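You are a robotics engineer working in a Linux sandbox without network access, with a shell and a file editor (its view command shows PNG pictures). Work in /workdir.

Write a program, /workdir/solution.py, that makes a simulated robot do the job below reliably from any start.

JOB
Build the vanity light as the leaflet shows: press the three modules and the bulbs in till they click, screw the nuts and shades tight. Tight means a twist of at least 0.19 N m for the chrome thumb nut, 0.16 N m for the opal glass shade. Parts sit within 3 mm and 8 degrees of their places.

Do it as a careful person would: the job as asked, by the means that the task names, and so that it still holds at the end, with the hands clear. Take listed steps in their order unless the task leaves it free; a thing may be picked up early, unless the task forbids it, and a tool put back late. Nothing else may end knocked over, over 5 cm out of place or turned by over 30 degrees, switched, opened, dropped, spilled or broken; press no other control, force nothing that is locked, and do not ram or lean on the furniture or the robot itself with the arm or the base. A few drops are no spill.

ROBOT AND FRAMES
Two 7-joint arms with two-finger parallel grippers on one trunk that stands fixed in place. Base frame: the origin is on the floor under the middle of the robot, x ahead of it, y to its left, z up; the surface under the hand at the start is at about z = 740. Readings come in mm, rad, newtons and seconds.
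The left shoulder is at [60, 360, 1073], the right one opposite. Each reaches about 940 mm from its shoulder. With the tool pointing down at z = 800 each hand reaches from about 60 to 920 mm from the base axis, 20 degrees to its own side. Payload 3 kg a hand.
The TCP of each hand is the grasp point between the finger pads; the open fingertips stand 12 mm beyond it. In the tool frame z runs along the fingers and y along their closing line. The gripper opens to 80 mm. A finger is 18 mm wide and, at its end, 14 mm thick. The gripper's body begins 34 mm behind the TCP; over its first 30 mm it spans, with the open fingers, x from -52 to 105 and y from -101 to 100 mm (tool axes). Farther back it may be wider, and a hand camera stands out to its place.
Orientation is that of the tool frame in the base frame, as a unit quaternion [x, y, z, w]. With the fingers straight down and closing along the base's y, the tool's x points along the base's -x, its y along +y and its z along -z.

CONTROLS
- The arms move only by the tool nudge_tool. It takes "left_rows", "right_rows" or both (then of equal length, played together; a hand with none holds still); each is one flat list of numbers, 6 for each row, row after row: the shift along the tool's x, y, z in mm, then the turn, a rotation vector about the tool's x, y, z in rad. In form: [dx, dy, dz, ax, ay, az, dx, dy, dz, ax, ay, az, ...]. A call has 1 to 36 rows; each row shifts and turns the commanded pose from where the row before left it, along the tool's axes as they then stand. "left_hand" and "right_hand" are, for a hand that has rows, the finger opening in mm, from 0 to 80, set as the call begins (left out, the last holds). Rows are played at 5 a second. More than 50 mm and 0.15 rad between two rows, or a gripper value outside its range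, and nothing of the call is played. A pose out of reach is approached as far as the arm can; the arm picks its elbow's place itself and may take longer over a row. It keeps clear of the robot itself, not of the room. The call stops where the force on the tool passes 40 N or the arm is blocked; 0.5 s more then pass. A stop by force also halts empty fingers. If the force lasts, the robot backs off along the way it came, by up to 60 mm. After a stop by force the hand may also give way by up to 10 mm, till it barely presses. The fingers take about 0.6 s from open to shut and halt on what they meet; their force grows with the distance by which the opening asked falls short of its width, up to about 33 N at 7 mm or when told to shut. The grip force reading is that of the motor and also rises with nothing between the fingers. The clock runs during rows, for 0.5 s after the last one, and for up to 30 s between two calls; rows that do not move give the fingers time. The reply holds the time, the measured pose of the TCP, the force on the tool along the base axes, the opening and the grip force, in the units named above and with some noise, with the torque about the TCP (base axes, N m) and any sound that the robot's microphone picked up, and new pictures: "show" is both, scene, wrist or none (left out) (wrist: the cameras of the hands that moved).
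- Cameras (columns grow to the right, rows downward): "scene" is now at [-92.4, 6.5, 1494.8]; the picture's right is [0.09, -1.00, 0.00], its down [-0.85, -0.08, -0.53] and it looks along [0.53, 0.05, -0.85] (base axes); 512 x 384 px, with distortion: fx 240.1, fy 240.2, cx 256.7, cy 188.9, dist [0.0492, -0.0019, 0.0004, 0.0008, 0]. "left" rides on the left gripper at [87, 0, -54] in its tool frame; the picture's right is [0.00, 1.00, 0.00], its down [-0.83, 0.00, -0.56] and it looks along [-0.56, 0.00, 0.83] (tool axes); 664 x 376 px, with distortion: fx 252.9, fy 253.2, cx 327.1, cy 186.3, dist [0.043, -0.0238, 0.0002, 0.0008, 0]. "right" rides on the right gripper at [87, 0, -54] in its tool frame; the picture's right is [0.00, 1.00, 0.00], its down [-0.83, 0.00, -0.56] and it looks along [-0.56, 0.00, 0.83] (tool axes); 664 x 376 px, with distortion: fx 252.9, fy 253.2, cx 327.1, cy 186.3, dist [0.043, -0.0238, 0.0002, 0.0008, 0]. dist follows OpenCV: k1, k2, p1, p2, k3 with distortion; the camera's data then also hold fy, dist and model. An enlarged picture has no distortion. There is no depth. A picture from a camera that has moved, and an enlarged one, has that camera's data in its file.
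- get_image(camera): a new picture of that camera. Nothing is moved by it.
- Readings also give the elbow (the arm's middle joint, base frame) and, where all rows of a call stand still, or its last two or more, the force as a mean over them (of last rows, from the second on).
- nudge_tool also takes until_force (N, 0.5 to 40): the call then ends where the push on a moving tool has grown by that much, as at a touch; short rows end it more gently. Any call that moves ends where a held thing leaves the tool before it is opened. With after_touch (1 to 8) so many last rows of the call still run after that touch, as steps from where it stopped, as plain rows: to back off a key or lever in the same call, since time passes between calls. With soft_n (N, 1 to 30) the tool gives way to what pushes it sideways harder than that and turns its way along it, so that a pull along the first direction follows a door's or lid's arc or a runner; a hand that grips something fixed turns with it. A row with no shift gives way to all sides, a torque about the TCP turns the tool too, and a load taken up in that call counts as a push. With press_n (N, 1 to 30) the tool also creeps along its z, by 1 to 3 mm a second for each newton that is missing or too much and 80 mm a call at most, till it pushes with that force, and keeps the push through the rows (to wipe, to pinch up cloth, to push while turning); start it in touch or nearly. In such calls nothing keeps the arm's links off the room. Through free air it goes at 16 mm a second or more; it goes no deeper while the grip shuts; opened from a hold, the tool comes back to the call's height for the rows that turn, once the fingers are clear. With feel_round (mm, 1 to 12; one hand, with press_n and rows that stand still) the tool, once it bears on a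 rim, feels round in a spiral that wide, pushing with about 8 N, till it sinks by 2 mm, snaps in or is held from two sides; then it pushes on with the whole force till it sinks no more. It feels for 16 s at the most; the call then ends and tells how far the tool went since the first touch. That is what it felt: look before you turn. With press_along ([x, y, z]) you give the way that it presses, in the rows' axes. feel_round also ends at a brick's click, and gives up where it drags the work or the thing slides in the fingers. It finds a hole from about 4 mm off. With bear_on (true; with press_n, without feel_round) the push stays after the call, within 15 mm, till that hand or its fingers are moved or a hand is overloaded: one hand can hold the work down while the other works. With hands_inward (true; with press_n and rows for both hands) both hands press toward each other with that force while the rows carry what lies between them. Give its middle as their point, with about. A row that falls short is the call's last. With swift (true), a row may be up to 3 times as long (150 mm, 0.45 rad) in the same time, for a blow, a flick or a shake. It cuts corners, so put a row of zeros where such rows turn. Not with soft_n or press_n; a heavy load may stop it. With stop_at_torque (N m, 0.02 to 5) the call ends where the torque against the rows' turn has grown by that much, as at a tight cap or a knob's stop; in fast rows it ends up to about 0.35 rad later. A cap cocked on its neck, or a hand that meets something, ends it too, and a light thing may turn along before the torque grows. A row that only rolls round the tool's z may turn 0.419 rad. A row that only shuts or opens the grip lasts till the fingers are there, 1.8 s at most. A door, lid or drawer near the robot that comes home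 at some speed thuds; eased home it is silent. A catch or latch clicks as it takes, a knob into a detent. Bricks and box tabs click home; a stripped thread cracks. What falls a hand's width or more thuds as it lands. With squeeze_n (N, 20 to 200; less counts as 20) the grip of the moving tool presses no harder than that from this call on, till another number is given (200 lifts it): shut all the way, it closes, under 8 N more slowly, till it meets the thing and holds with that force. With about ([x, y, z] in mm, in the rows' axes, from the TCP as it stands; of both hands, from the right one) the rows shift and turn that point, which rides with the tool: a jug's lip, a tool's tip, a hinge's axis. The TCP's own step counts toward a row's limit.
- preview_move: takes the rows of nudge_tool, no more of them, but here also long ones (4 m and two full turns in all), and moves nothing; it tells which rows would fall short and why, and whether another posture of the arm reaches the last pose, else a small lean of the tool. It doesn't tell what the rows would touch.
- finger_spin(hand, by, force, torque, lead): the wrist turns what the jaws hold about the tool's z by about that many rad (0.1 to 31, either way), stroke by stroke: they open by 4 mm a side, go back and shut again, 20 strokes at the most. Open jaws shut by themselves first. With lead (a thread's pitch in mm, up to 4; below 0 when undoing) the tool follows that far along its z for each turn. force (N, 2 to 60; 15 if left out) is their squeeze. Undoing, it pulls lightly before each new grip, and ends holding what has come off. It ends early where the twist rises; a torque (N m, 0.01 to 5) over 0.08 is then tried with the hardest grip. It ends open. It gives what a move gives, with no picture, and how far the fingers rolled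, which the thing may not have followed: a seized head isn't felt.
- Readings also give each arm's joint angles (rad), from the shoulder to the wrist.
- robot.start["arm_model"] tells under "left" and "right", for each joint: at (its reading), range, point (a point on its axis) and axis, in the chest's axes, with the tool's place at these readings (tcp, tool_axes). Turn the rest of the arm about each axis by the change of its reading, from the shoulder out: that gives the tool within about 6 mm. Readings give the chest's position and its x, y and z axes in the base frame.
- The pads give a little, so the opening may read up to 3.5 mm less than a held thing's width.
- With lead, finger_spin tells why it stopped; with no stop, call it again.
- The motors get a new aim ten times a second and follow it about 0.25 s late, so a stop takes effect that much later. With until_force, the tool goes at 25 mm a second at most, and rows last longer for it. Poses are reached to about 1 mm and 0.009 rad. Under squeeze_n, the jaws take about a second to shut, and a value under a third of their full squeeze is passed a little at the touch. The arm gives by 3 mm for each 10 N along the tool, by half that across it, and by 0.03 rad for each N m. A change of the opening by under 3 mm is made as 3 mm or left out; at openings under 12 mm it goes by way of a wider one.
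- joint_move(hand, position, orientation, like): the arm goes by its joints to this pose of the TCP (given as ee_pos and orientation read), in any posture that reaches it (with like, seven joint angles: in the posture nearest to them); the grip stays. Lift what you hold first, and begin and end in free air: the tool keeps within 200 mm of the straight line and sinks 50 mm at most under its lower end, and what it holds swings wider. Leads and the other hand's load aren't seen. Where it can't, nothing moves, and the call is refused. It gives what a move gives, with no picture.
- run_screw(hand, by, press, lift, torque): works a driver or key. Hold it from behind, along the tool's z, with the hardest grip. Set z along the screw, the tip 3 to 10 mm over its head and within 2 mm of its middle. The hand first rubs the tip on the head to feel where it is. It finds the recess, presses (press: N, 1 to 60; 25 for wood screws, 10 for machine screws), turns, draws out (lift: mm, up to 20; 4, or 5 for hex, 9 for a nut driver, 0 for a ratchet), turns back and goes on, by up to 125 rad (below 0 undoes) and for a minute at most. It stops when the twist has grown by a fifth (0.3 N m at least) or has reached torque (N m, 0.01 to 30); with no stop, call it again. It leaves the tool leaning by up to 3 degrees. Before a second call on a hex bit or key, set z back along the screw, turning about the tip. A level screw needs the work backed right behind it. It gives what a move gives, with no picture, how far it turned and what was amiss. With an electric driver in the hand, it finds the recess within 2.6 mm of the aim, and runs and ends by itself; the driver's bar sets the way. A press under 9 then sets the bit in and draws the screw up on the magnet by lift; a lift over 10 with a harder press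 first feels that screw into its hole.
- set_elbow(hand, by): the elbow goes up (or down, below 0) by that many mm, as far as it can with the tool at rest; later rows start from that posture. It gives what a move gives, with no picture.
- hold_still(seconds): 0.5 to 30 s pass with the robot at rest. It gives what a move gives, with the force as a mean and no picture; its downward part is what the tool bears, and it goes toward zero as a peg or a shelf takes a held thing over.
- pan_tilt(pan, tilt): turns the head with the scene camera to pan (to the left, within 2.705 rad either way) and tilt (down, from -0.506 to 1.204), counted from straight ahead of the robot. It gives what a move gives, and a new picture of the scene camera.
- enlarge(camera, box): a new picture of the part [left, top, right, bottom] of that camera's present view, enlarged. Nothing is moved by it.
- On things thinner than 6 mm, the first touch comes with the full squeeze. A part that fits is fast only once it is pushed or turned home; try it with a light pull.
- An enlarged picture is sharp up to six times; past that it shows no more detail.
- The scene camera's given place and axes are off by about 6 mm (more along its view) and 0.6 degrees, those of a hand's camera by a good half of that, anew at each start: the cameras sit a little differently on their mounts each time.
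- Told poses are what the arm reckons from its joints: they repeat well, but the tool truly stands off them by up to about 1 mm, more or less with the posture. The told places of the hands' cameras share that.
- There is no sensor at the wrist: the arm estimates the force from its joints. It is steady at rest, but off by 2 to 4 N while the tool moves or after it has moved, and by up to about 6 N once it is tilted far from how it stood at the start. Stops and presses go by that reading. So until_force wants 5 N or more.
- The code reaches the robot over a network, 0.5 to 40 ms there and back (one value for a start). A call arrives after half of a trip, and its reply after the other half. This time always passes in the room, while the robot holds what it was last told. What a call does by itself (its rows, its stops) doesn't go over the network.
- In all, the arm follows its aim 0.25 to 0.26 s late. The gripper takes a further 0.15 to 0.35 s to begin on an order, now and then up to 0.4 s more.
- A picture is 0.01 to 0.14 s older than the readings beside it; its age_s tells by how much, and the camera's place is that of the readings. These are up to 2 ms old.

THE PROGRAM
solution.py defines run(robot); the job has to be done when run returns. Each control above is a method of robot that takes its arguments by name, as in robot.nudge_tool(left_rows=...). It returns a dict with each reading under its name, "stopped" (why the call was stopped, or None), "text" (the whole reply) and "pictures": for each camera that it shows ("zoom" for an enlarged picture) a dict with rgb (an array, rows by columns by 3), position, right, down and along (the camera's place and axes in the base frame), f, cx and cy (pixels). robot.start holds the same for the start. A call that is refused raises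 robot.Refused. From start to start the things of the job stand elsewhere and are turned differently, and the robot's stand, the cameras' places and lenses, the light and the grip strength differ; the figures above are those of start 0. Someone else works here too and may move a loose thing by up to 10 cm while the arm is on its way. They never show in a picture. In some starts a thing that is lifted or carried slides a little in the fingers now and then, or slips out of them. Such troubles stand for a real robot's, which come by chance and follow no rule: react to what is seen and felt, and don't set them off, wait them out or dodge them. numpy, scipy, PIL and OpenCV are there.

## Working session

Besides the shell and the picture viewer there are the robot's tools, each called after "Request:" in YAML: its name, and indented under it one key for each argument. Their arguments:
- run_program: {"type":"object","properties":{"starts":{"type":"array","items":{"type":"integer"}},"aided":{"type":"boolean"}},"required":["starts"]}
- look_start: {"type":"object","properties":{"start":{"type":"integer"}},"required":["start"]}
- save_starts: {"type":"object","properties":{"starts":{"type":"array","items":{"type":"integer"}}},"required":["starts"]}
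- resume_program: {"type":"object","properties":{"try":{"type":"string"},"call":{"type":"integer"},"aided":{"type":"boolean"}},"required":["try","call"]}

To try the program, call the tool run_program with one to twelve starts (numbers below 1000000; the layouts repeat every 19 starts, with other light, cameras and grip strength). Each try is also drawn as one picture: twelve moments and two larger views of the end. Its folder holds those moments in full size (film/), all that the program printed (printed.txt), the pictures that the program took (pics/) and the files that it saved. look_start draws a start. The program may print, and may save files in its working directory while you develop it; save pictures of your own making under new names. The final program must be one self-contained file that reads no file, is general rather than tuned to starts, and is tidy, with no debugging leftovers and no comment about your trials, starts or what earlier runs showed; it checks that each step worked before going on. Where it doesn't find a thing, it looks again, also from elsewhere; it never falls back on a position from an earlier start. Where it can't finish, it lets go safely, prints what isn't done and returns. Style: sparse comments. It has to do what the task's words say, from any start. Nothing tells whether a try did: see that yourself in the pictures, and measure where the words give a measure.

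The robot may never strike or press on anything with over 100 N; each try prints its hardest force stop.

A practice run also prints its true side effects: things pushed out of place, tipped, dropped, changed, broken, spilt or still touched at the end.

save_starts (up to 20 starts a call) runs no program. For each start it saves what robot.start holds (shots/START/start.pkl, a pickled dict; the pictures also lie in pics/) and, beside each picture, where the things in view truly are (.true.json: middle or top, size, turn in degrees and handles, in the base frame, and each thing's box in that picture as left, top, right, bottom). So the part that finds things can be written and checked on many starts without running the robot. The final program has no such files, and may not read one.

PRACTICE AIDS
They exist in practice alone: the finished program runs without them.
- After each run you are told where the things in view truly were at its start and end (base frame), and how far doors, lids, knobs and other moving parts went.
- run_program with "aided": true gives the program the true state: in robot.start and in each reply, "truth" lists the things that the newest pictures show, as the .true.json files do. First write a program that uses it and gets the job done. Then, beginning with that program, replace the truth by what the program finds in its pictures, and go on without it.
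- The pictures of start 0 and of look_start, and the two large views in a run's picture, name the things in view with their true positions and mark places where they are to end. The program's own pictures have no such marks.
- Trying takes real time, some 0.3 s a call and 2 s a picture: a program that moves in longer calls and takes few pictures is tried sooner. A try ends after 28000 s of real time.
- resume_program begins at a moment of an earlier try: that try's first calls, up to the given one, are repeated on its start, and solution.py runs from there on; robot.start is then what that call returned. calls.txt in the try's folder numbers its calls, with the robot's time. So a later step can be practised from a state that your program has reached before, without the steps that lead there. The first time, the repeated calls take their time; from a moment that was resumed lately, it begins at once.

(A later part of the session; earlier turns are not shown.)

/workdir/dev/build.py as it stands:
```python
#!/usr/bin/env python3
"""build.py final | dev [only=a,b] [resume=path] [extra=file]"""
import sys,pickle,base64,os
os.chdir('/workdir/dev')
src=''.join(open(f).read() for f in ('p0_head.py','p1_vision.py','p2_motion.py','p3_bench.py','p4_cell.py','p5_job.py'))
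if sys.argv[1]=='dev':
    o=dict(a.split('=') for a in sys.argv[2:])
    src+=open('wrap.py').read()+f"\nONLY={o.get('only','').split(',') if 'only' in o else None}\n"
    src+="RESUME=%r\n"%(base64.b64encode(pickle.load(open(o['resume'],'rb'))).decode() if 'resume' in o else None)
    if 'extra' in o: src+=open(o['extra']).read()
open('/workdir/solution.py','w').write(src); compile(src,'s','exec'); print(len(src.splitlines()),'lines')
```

View /tmp/b.png

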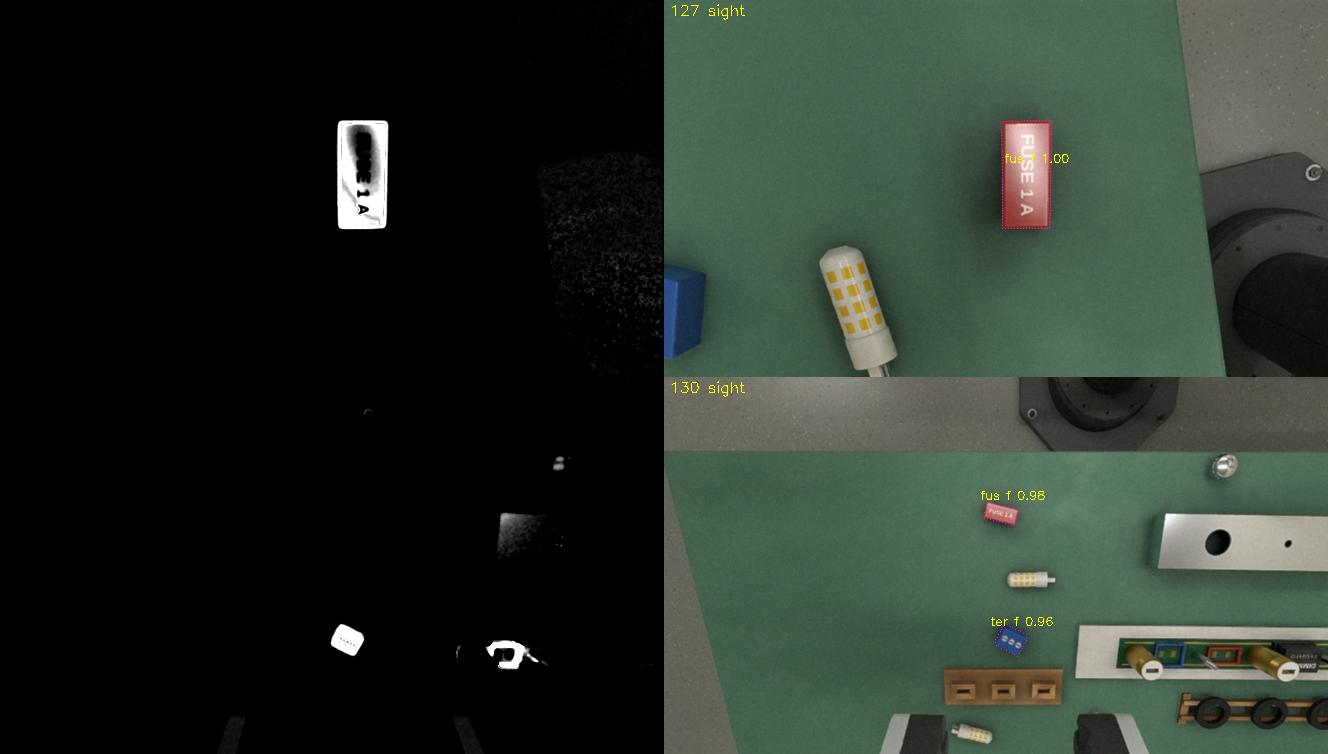

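```bash
cd /workdir/dev; wc -l p*.py wrap.py build.py; cat p0_head.py p2_motion.py
```

```text
   53 p0_head.py
  439 p1_vision.py
  232 p2_motion.py
  155 p3_bench.py
  365 p4_cell.py
  185 p5_job.py
  116 wrap.py
   11 build.py
 1556 total
"""Builds the vanity light: modules, cover, thumb nuts, seal rings, bulbs, shades.

Lengths are in mm and angles in degrees, in the robot's base frame.
"""
import math
from dataclasses import dataclass, replace
from functools import cached_property, partial
from itertools import islice, product

import cv2
import numpy as np
from scipy.optimize import least_squares
from scipy.spatial.transform import Rotation

TABLE = 740.0
UP = np.array([0.0, 0.0, 1.0])


class Trouble(Exception):
    """A step did not go as it should."""


def turn(vector):
    return Rotation.from_rotvec(np.radians(vector)).as_matrix()


def twist(matrix):
    return np.degrees(Rotation.from_matrix(matrix).as_rotvec())


def heading(yaw):
    return np.array([math.cos(math.radians(yaw)), math.sin(math.radians(yaw)), 0.0])


def bearing(vector):
    return math.degrees(math.atan2(vector[1], vector[0]))


def wrap(angle, period=360.0):
    return (angle + period / 2) % period - period / 2


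def span(a, b):
    return math.hypot(a[0] - b[0], a[1] - b[1])


def at_height(point, z):
    return np.array([point[0], point[1], z], float)


def ramp(value, low, high):
    return np.clip((value - low) / (high - low), 0, 1)



# ---------------------------------------------------------------- arms

CAMERA = np.array([87.0, 0.0, -54.0])
CAMERA_AXES = np.array([[0, 1, 0], [-0.827, 0, -0.563], [-0.563, 0, 0.827]]).T
FINGERTIP = 12.0
PALM = np.vstack([solid((-23, 23), (-101, 101), (-34, -40)), solid((-31, 31), (-101, 101), (-42, -95)),
                  solid((-52, -28), (-18, 18), (-44, -84)), solid((78, 112), (-23, 23), (-45, -82)),
                  lathe(*[(-back, 55) for back in range(100, 300, 28)])])
FINGER = np.vstack([solid((-half, half), (0, thick), (z, z), 6)
                    for z, half, thick in ((12, 9, 14), (2, 9, 15), (-8, 10, 17), (-20, 12, 22), (-32, 14, 27))])


@dataclass(frozen=True, eq=False)
class Pose:
    """A place of the TCP. The camera trails the yaw; a positive tilt lowers its side."""
    pos: np.ndarray
    yaw: float = 0.0
    tilt: float = 0.0

    @cached_property
    def axes(self):
        ahead, (c, s, _) = heading(self.yaw), heading(self.tilt)
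        return np.array([-ahead * c - UP * s, heading(self.yaw + 90), ahead * s - UP * c]).T

    def world(self, points):
        return points @ self.axes.T + self.pos

    def at(self, z):
        return replace(self, pos=at_height(self.pos, z))

    def raised(self, by):
        return self.at(self.pos[2] + by)

    def by_point(self, point):
        """The pose that brings a point of the tool frame to where the TCP is now."""
        return replace(self, pos=self.world(-np.asarray(point)))

    def toward(self, other, step, bend):
        """Poses on the way to another, at most step and bend apart."""
        turns = other.yaw - self.yaw, other.tilt - self.tilt
        n = max(math.ceil(max(math.dist(self.pos, other.pos) / step, math.hypot(*turns) / bend) - 1e-6), 1)
        return [Pose(self.pos + (other.pos - self.pos) * t, self.yaw + turns[0] * t, self.tilt + turns[1] * t)
                for t in np.linspace(0, 1, n + 1)[1:]]


@dataclass
class Load:
    """A held thing, with its middle and axes in the tool frame."""
    thing: Thing
    offset: np.ndarray
    axes: np.ndarray
    gap: float = 0.0

    @classmethod
    def taken(cls, thing, pose):
        square = wrap(thing.yaw - pose.yaw, 90)
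        return cls(thing, (thing.pos - pose.pos) @ pose.axes * (1, 0, 1),
                   pose.axes.T @ turn([0, 0, thing.yaw - square]))

    @property
    def points(self):
        return self.thing.form.body @ self.axes.T + self.offset


def hand_points(opening, load=None):
    finger = FINGER + (0, opening / 2, 0)
    return np.vstack([PALM, finger, finger * (1, -1, 1)] + ([load.points] if load else []))


class Arm:
    def __init__(self, robot, name):
        self.robot, self.name = robot, name
        self.side = 1 if name == "left" else -1
        self.shoulder = np.array(robot.start["chest position"]) + (60, 360 * self.side, 0)
        self.home = Pose(np.array([300.0, 520.0 * self.side, 1050.0]))
        self.middle = Pose(np.array([470.0, 300.0 * self.side, 950.0]))
        self.lens = {key: robot.start["pictures"][name][key] for key in ("f", "cx", "cy")}
        self.frame = np.array(robot.start["pictures"][name]["rgb"].shape[1::-1])
        self.mount, self.calibrated, self.green = np.zeros(6), False, None
        self.load, self.sounds = None, []
        self.reply = robot.start
        self.aim = self.sensed()
        self.update(1.0)

    def read(self, key):
        return self.reply[f"{self.name}_{key}"]

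    @property
    def gap(self):
        return self.read("finger_gap")

    def sensed(self):
        return np.array(self.read("ee_pos"), float), Rotation.from_quat(self.read("orientation")).as_matrix()

    def as_pose(self, pos, axes):
        near = bearing(pos - self.shoulder) + self.side * math.degrees(self.read("joint angles")[6])
        yaw = near + wrap(bearing(axes[:, 1]) - 90 - near)
        return Pose(pos, yaw, math.degrees(math.atan2(axes[:, 2] @ heading(yaw), -axes[2, 2])))

    @property
    def pose(self):
        return self.as_pose(*self.aim)

    @property
    def actual(self):
        return self.as_pose(*self.sensed())

    def update(self, share):
        """Draws the believed aim toward the readings, so that the next move makes up for the error."""
        (pos, axes), (aim, aimed) = self.sensed(), self.aim
        push = self.read("force")[2]
        pos = pos - UP * (0.33 * push if push > 4 else 0)
        self.aim = aim + share * (pos - aim), aimed @ turn(share * twist(aimed.T @ axes))

    def ease(self, pose):
        """How far inside the arm's reach a pose lies; below 0 it is outside."""
        along = pose.axes[:, 2]
        hub = pose.pos - 207 * along - self.shoulder
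        stretch = math.hypot(hub @ along, np.linalg.norm(hub - (hub @ along) * along) - 88)
        roll = self.side * (pose.yaw - bearing(pose.pos - self.shoulder))
        least = -203 if pose.tilt > -30 else -150
        return min(stretch - 200, 708 - stretch, 3 * (roll - least), 3 * (114 - roll))

    def ways(self, pose):
        """The windings of the wrist in which the arm reaches a pose."""
        poses = (replace(pose, yaw=wrap(pose.yaw) + winding) for winding in (0, -360, 360))
        return [p for p in poses if self.ease(p) > 0]

    def rows(self, poses, step, bend):
        rows, last, (pos, axes) = [], self.pose, self.aim
        for pose in poses:
            for p in last.toward(pose, step, bend):
                rotation = twist(axes.T @ p.axes)
                n = math.ceil(np.linalg.norm(rotation) / (1.1 * bend) + 1e-9)
                for _ in range(n):
                    rows.append(np.r_[(p.pos - pos) @ axes / n, np.radians(rotation) / n])
                    axes = axes @ turn(rotation / n)
                pos, axes = p.pos, p.axes
            last = pose
        return rows

    def can_pass(self, poses):
        rows = self.rows(poses, 300, 45)
        try:
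            reply = self.robot.preview_move(**{f"{self.name}_rows": np.ravel(rows).tolist()})
        except self.robot.Refused:
            return False
        return "every row is in reach" in reply["text"]

    def call(self, control, **arguments):
        self.reply = control(**arguments)
        if self.reply.get("heard"):
            self.sounds.append(str(self.reply["heard"]))
        return self.reply["stopped"]

    def move(self, *poses, step=44.0, rest=1, opening=None, **options):
        """Goes through poses in straight lines. Returns why it stopped early, if it did."""
        rows = self.rows(poses, step, 7.5) + [np.zeros(6)] * rest
        if opening is not None:
            options[f"{self.name}_hand"] = float(np.clip(opening, 0, 80))
        stopped = None
        while rows and not stopped:
            options[f"{self.name}_rows"], rows = np.ravel(rows[:36]).tolist(), rows[36:]
            stopped = self.call(self.robot.nudge_tool, **options)
        if poses:
            self.aim = poses[-1].pos, poses[-1].axes
        miss = math.dist(self.aim[0], self.sensed()[0])
        self.update(1.0 if stopped or miss > 2 or "press_n" in options else 0.6 if poses else 0.0)
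        if self.load and opening is None and self.gap < self.load.gap - 4:
            self.load = None
            raise Trouble("the part slipped out of the fingers")
        return stopped

    def go(self, *poses, **options):
        """A move through free air."""
        stopped = self.move(*poses, **options)
        if stopped or math.dist(poses[-1].pos, self.actual.pos) > 15:
            raise Trouble(f"the {self.name} arm did not get through: {stopped or 'out of reach'}")

    def creep(self, pose, step=5.0, force=7.0):
        """Moves slowly to a pose and tells whether the tool touched something on the way."""
        return bool(self.move(pose, step=step, until_force=force))

    def grip(self, opening):
        self.move(opening=opening, rest=3)

    def feel(self, radius, force):
        """Feels round for the hole that the held part has missed."""
        self.move(rest=4, press_n=force, feel_round=radius)

    def press(self, most=33.0):
        """Presses down harder and harder, and tells whether something clicked."""
        self.sounds.clear()
        start = self.pose
        for depth in np.arange(3.0, 20.0, 1.5):
            stopped = self.move(start.raised(-depth), step=1.5, rest=0)
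            if stopped or self.clicked or self.read("force")[2] > most:
                break
        self.move(start.at(self.actual.pos[2] + 0.5), step=4)
        return self.clicked

    @property
    def clicked(self):
        return any("snap" in sound or "click" in sound for sound in self.sounds)

    def spin(self, angle, lead, torque):
        """Turns the held part along its thread. Returns the turn in rad and whether the torque was reached."""
        self.load = None
        stopped = self.call(self.robot.finger_spin, hand=self.name, by=angle, force=15, torque=torque, lead=lead)
        self.update(1.0)
        return abs(self.reply.get("fingers rolled", 0.0)), "rose to the torque" in (stopped or "")

    def snap(self, point, zoom, show_load=False):
        """An enlarged picture around a point, with the hand's own parts masked."""
        pos, axes = self.sensed()
        ray = ((point - pos) @ axes - CAMERA) @ CAMERA_AXES
        half = self.frame / 2 / max(zoom, 1.01)
        middle = ray[:2] / ray[2] * self.lens["f"] + (self.lens["cx"], self.lens["cy"])
        middle = np.clip(middle, half, self.frame - half)
        reply = self.robot.enlarge(camera=self.name, box=np.abs(np.r_[middle - half, middle + half].round(2)).tolist())
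        view = View(reply["pictures"]["zoom"], self.mount, self.green)
        if self.green is None:
            self.green = view.green
        inner = self.gap / 2 - (0 if show_load else 2)
        finger = np.vstack([block((-11, 11), (inner, inner + 19), (13.5, -8)),
                            block((-15, 15), (inner, inner + 34), (-34,))])
        hidden = [finger, finger * (1, -1, 1)] + ([self.load.points] if self.load and not show_load else [])
        for points in hidden:
            view.hide(points @ axes.T + pos)
        return view
```

```bash
cd /workdir/dev; cat p4_cell.py
```

```text
# ---------------------------------------------------------------- looking, picking, putting down

STATIONS = {"left": ((600, 320, -10, 100), (320, 320, -20, 45)),
            "right": ((320, -370, -20, 45), (600, -370, -10, 100), (600, -10, -10, 100), (320, -10, -20, 45))}
FROM_ABOVE = ((0, -18), (0.3, -5), (0.6, 10))
FROM_ASIDE = ((0.7, 0), (0.8, 15))
GRIP_OVER_TOP = {"cover": -1, "nut": -2, "ring": 5.5, "bulb": -2.5, "shade": -10}
ANY_TURN = range(0, 360, 15)
RING_GAP = 41.5


@dataclass
class Plan:
    """A grip, and where the part is put down again if it first has to be moved or turned over."""
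    arm: Arm
    grip: Pose
    width: float
    opening: float
    room: float
    worth: float
    place: Pose = None
    after: Thing = None


class Cell:
    """Both arms and what they know of the table."""

    def __init__(self, robot):
        self.arms = Arm(robot, "left"), Arm(robot, "right")
        self.bench = Bench()
        self.surveys = 0

    def other(self, arm):
        return self.arms[arm is self.arms[0]]

    def route(self, arm, target, opening=None):
        """The corners of a way that passes over everything on the table, or None."""
        start, relief = arm.pose, self.bench.relief()
        hand = hand_points(max(arm.gap, opening or 0), arm.load)
        azimuth = (bearing(start.pos - arm.shoulder) + bearing(target.pos - arm.shoulder)) / 2
        middle = Pose(at_height(arm.shoulder + 430 * heading(azimuth), (start.pos[2] + target.pos[2]) / 2),
                      (start.yaw + target.yaw) / 2, (start.tilt + target.tilt) / 2)
        turning = [replace(end, pos=middle.pos) for end in (start, target)]

        def along(corners):
            return corners[:1] + [p for a, b in zip(corners, corners[1:]) for p in a.toward(b, 25, 8)]

        routes = []
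        for vias in ([], [middle], turning):
            corners = [start, *vias, target]
            path = along(corners)
            hands = [p.world(hand) for p in path]
            for margin in (24, 10, 4):
                level = 12 + max(p.pos[2] - relief.clearance(h, margin) for p, h in zip(path, hands))
                raised = [p.at(max(p.pos[2], level)) for p in corners]
                if min(map(arm.ease, along(raised))) > min(arm.ease(start), 0) - 4:
                    routes.append((level + 2 * len(path) + 300 / margin, raised))
        routes.sort(key=lambda entry: entry[0])
        return next((corners for _, corners in routes if arm.can_pass(corners + [target])), None)

    def travel(self, arm, targets, opening=None, alone=True):
        """Goes to the first of the targets to which there is a way."""
        if alone:
            self.park(self.other(arm))
        for target in islice(targets, 8):
            corners = self.route(arm, target, opening)
            if corners:
                if corners[0].pos[2] > arm.pose.pos[2] + 2:
                    arm.go(corners[0], step=25)
                arm.go(*corners[1:], opening=opening)
                if corners[-1].pos[2] > target.pos[2] + 1:
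                    arm.go(target, step=25)
                return target
        raise Trouble(f"the {arm.name} arm has no way to its goal")

    def park(self, arm):
        if math.dist(arm.pose.pos, arm.home.pos) > 30:
            self.travel(arm, [arm.home], alone=False)

    def roomy(self, arm, poses):
        """Those of the poses that the arm reaches with room to spare, in their order."""
        relief, hand = self.bench.relief(), hand_points(arm.gap, arm.load)
        for pose in poses:
            for way in sorted(arm.ways(pose), key=lambda p: abs(p.yaw - arm.pose.yaw)):
                if arm.ease(way) > 8 and relief.clearance(way.world(hand), 16) > 5:
                    yield way

    def look(self, arm, point, height, zoom, yaw, spread=180, leans=FROM_ABOVE):
        options = []
        for (back, tilt), turned, higher in product(leans, range(-spread, spread + 1, 30), (0, 70, 150)):
            eye = point + (height + higher) * (UP - back * heading(yaw + turned))
            options.append((400 * back + 2 * higher + 0.5 * abs(turned),
                            Pose(eye, yaw + turned, tilt).by_point(CAMERA)))
        options.sort(key=lambda entry: entry[0])
        self.travel(arm, self.roomy(arm, [pose for _, pose in options]))
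        return arm.snap(point, zoom * math.dist(arm.pose.world(CAMERA), point) / height)

    def overview(self):
        """Pictures of the whole table, each time from slightly different places."""
        shift = ((0, 0), (-40, 60), (30, -60))[self.surveys % 3]
        self.surveys += 1
        views = []
        for arm in self.arms:
            for x, y, tilt, ahead in STATIONS[arm.name]:
                eye = np.array([x + shift[0], y + shift[1], 1140.0])
                self.travel(arm, [Pose(eye, 0, tilt).by_point(CAMERA)], 80)
                views.append((arm, arm.snap(at_height(eye + (ahead, 0, 0), TABLE), 1.4)))
        return views

    def find_lamp(self, views):
        bench = self.bench
        seen = [(thing, view) for view in views for thing in detect(view, "cover" if bench.covered else "base")]
        if bench.lamp:
            seen = [(thing, view) for thing, view in seen if span(thing.pos, bench.lamp.pos) < 130]
        if not seen:
            raise Trouble("the lamp's base is not in sight")
        thing, view = max(seen, key=lambda entry: entry[0].score)
        if bench.lamp:
            yaw = bench.lamp.yaw + wrap(thing.yaw - bench.lamp.yaw, 180)
        else:
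            frame = [block((-128, -88), (-18, 18), (9,))]
            yaw = max((thing.yaw, thing.yaw + 180),
                      key=lambda yaw: share_inside(view, "blue", frame, turn([0, 0, yaw]), thing.pos))
        bench.lamp = Thing(FORMS["base"][0], at_height(thing.pos, TABLE + 3), yaw)

    def calibrate(self, arm):
        lamp = self.bench.lamp
        views = []
        for turned, z in ((0, 930), (0, 840), (170, 840), (170, 930)):
            pose = Pose(lamp.point(0, z), wrap(lamp.yaw - 90, 180) - arm.side * turned)
            nearer = [replace(pose, pos=pose.pos + (0, arm.side * by, 0)) for by in (0, 50, 100)]
            self.travel(arm, [p for p in nearer if arm.ease(p) > 0])
            views.append(arm.snap(lamp.point(0, SOCKET_TOP), 1.3))
        arm.mount, self.bench.lamp = calibrate(views, lamp)
        arm.calibrated = True

    def survey(self):
        """Finds the lamp and the loose parts, and maps the table."""
        sights = self.overview()
        views = [view for _, view in sights]
        self.find_lamp(views)
        for arm in reversed(self.arms):
            if not arm.calibrated:
                self.calibrate(arm)
        for arm, view in sights:
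            view.remount(arm.mount)
        self.bench.things = []
        self.bench.chart(views)
        self.bench.list_things(views)
        self.bench.chart(views)

    def measure_lamp(self, arm, along, sockets):
        """Corrects the lamp's place by the socket tops, as this arm sees them."""
        lamp = self.bench.lamp
        for first in (0.6 * along, along):
            poses = [Pose(lamp.point(u, z) + 35 * heading(lamp.yaw + turned), lamp.yaw + turned)
                     for u in (first, first + 70 * arm.side, first + 140 * arm.side)
                     for turned in (-90, 90) for z in (930, 970)]
            self.travel(arm, self.roomy(arm, poses))
            view = arm.snap(lamp.point(first, SOCKET_TOP), 1.3)
            discs = [(u, find_disc(view, lamp.point(u, SOCKET_TOP))) for u in sockets]
            discs = [(u, disc) for u, disc in discs if disc is not None]
            if len(discs) < min(2, len(sockets)):
                continue
            yaw = bearing(discs[-1][1] - discs[0][1]) if len(discs) > 1 else lamp.yaw
            middles = np.array([disc - u * heading(yaw) for u, disc in discs])
            if np.ptp(middles, axis=0).max() < 2:
                middle = np.average(middles, 0, [1 / (abs(u - along) + 40) for u, _ in discs])
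                self.bench.lamp = replace(lamp, pos=at_height(middle, lamp.pos[2]), yaw=yaw)
                return
        self.bench.stale = True
        raise Trouble("the sockets are not where they were")

    def sight(self, arm, kind, point, yaw):
        """Measures the part at a point from close by; looks around if it has gone."""
        height, zoom, radius = (300, 1.0, 120) if kind == "cover" else (190, 2.0, 45)
        for turned, leans in ((0, FROM_ABOVE), (0, FROM_ABOVE), (90, FROM_ABOVE[1:])):
            view = self.look(arm, point, height, zoom, yaw + turned * (kind != "cover"), leans=leans)
            thing = self.bench.note(view, kind, point, radius)
            self.bench.refresh(view, point, 130)
            if thing and span(thing.pos, point) < 25:
                return self.read_label(arm, thing, view) if kind in MODULES else thing
            if not thing:
                view = self.look(arm, point, 380, 1.3, 0, leans=leans)
                thing = self.bench.note(view, kind, point, 170)
                self.bench.refresh(view, point, 170)
            if thing:
                point = thing.pos
            elif not any(span(point, blotch) < 40 for blotch in self.bench.blotches()):
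                break
        return None

    def read_label(self, arm, thing, view):
        """Finds a module's printed face. One that does not lie flat gets a yaw with that face on its left."""
        length, width, height = np.array(thing.form.size) / 2
        across = heading(thing.yaw) * length
        if thing.form.rest == "flat":
            thing.face_up = print_on(view, thing.pos + UP * height, across, heading(thing.yaw + 90) * width) > 0.22
            return thing
        if abs(wrap(thing.yaw - 90 - bearing(thing.pos - arm.shoulder) + 45 * arm.side)) > 90:
            thing.yaw += 180
        view = self.look(arm, thing.pos, 140, 4, thing.yaw - 90, 30, FROM_ASIDE)
        if print_on(view, thing.pos + heading(thing.yaw + 90) * width, across, UP * height) < 0.4:
            thing.yaw += 180
        return thing

    def grips(self, thing, relief, arms, turns, tilts=(0,), ahead=0.0, z=None):
        """The grips on a thing that are in reach and have room."""
        if z is None:
            lying_shade = thing.kind == "shade" and thing.form.rest == "side"
            z = max(thing.top + GRIP_OVER_TOP.get(thing.kind, 4) - 10 * lying_shade, TABLE + 14)
        for arm, turned, tilt, higher in product(arms, turns, tilts, (0, 3.8)):
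            yaw, width = thing.yaw + turned, thing.form.size[0 if turned % 180 else 1]
            for grip in arm.ways(Pose(at_height(thing.pos + ahead * heading(yaw), z + higher), yaw, tilt)):
                ease = min(arm.ease(grip), 40)
                for spare in (16, 9):
                    room = relief.room(grip.world(hand_points(width + spare)))
                    if room and ease > 3:
                        worth = min(room, 12) + 0.4 * spare + ease / 5 - 2.5 * higher - abs(tilt - tilts[0]) / 2
                        worth -= span(arm.shoulder, grip.pos) / 80 + abs(grip.yaw) / 100
                        yield Plan(arm, grip, width, width + spare, room, worth)

    def offers(self, thing, relief, wanted):
        """Grips by which a thing can be fitted, or else be turned the right way up."""
        if thing.kind == "shade" and thing.form.rest == "side":
            return self.grips(thing, relief, self.arms, (0,), (20, 10), -22)
        if thing.kind in MODULES and not (thing.form.rest == "flat" and thing.face_up):
            return self.grips(thing, relief, self.arms, (-90,), (25, 18), -3, max(thing.pos[2] + 5, TABLE + 16.5))
        return wanted(thing, relief)

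    def places(self, arm, load, grip, tilt, opening, relief):
        """Poses in which a load stands on a free part of the table."""
        hand = hand_points(opening, load)
        turns = sorted(range(-180, 180, 30), key=abs)
        for place, turned in product(self.bench.free_places(relief, load.thing)[:200], turns):
            pose = Pose(place, grip.yaw + turned, tilt).by_point(load.offset)
            pose = pose.raised(TABLE - pose.world(load.points)[:, 2].min())
            for way in arm.ways(pose):
                if (arm.ease(way) > 25 and relief.room(way.raised(4).world(hand)) >= 16
                        and self.bench.bears(way.world(load.points))):
                    yield way

    def choose(self, thing, wanted, looker):
        """The best next move for a thing."""
        relief = self.bench.relief(without=thing)

        def best(plans):
            return sorted(plans, key=lambda plan: -plan.worth - 6 * (plan.arm is looker))[:6]

        def passable(plan, *more):
            corners = [plan.grip.at(900), plan.grip, *more]
            return plan.arm.can_pass(corners) or plan.arm.can_pass([plan.arm.middle] + corners)

        def put_down(plan, tilt, form):
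            load = Load.taken(thing, plan.grip)
            for place in self.places(plan.arm, load, plan.grip, tilt, plan.opening, relief):
                after = Thing(form, at_height(place.world(load.offset), TABLE + form.size[2] / 2),
                              thing.yaw + place.yaw - plan.grip.yaw, face_up=thing.face_up or tilt != plan.grip.tilt)
                handy = any(p.room >= 10 and p.arm.ease(p.grip) > 25 for p in self.offers(after, relief, wanted))
                if handy and passable(plan, plan.grip.at(860), place.at(860), place):
                    return replace(plan, place=place, after=after)
            return None

        for plan in best(self.offers(thing, relief, wanted)):
            if not passable(plan):
                continue
            if not plan.grip.tilt:
                return plan
            tilt = plan.grip.tilt * 0.8 - 86 if thing.kind == "shade" else -49
            plan = put_down(plan, tilt, next(form for form in FORMS[thing.kind] if form.rest == "flat"))
            if plan:
                return plan
        turns = ANY_TURN if not thing.form.period else (0, 90, 180, 270) if thing.kind in MODULES else (0, 180)
        for plan in best(self.grips(thing, relief, self.arms, turns, (0, 15, -15))):
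            plan = passable(plan) and put_down(plan, plan.grip.tilt, thing.form)
            if plan:
                return plan
        raise Trouble(f"there is no room to grip the {thing.kind}")

    def leads(self, kind, wanted):
        """Where to look for a part, the likeliest first: (arm, point, yaw)."""
        def nearest(point):
            return min(self.arms, key=lambda arm: span(arm.shoulder, point))

        for again in (False, True):
            if again:
                self.survey()
            ranked = []
            for thing in self.bench.of_kind(kind):
                plans = self.offers(thing, self.bench.relief(without=thing), wanted)
                plan = max(plans, key=lambda plan: plan.worth, default=None)
                arm = plan.arm if plan else nearest(thing.pos)
                yaw = thing.yaw + 90 if kind == "cover" else plan.grip.yaw if plan else 0
                worth = (plan.worth if plan else -20) - 15 * thing.failures + 10 * (thing.form.rest == "flat")
                ranked.append((-worth, (arm, thing.pos, yaw)))
            yield from (lead for _, lead in sorted(ranked, key=lambda entry: entry[0]))
            yield from ((nearest(point), point, 0) for point in self.bench.blotches()[:4])

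    def locate(self, kind, wanted):
        for arm, point, yaw in self.leads(kind, wanted):
            thing = self.sight(arm, kind, point, yaw)
            if thing:
                plan = self.choose(thing, wanted, arm)
                if plan.arm is arm:
                    return thing, plan
                thing = self.sight(plan.arm, kind, thing.pos, thing.yaw + 90 if kind == "cover" else plan.grip.yaw)
                if thing:
                    return thing, self.choose(thing, wanted, plan.arm)
        raise Trouble(f"no {kind} is in sight")

    def fetch(self, kind, wanted, before=None):
        """Picks up a part by one of the wanted grips, after moving it or turning it over if need be."""
        for _ in range(6):
            thing, plan = self.locate(kind, wanted)
            if before and not plan.place:
                before(plan.arm)
            self.pick(thing, plan)
            if not plan.place:
                return plan.arm
            self.put_down(plan.arm, [plan.place], plan.after)
        raise Trouble(f"the {kind} would not lie handily")

    def pick(self, thing, plan):
        arm, grip = plan.arm, plan.grip
        self.travel(arm, [grip.at(thing.top + 34)], plan.opening)
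        view = arm.snap(thing.pos, 2)
        if share_inside(view, thing.form.colour, thing.form.pieces, turn([0, 0, thing.yaw]), thing.pos) < 0.3:
            raise Trouble(f"the {thing.kind} has been moved")
        thing.failures += 1
        if arm.creep(grip.raised(8)) or arm.creep(grip, 3):
            raise Trouble(f"the fingers met something on their way to the {thing.kind}")
        load = Load.taken(thing, arm.actual)
        arm.grip(RING_GAP if thing.kind == "ring" else 0)
        if abs(arm.gap + 1.2 - plan.width) > 2.6:
            arm.grip(plan.opening)
            raise Trouble(f"the fingers did not close on the {thing.kind}")
        arm.load = replace(load, gap=arm.gap)
        self.bench.forget(thing)
        arm.go(grip.raised(25), step=12)

    def put_down(self, arm, places, after):
        place = self.travel(arm, (place.raised(20) for place in places)).raised(-20)
        arm.creep(place.raised(-6), 3)
        middle = arm.actual.world(arm.load.offset)
        self.let_go(arm, 26 if after.kind == "shade" else 14)
        self.bench.things.append(replace(after, pos=at_height(middle, after.pos[2])))

    def let_go(self, arm, spare=10):
        arm.load = None
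        arm.grip(arm.gap + spare)
        arm.go(arm.pose.raised(40), step=15)

    def recover(self):
        """Puts down whatever is held, and looks at the table afresh if need be."""
        for arm in self.arms:
            if arm.load:
                thing, load = arm.load.thing, arm.load
                upright_bulb = thing.kind == "bulb" and abs(load.axes[2, 0]) > 0.7
                tilt = -50 if upright_bulb else math.degrees(math.atan2(load.axes[0, 2], -load.axes[2, 2]))
                self.put_down(arm, self.places(arm, load, arm.pose, tilt, arm.gap + 14, self.bench.relief()), thing)
        if self.bench.stale:
            self.survey()
            self.bench.stale = False
```

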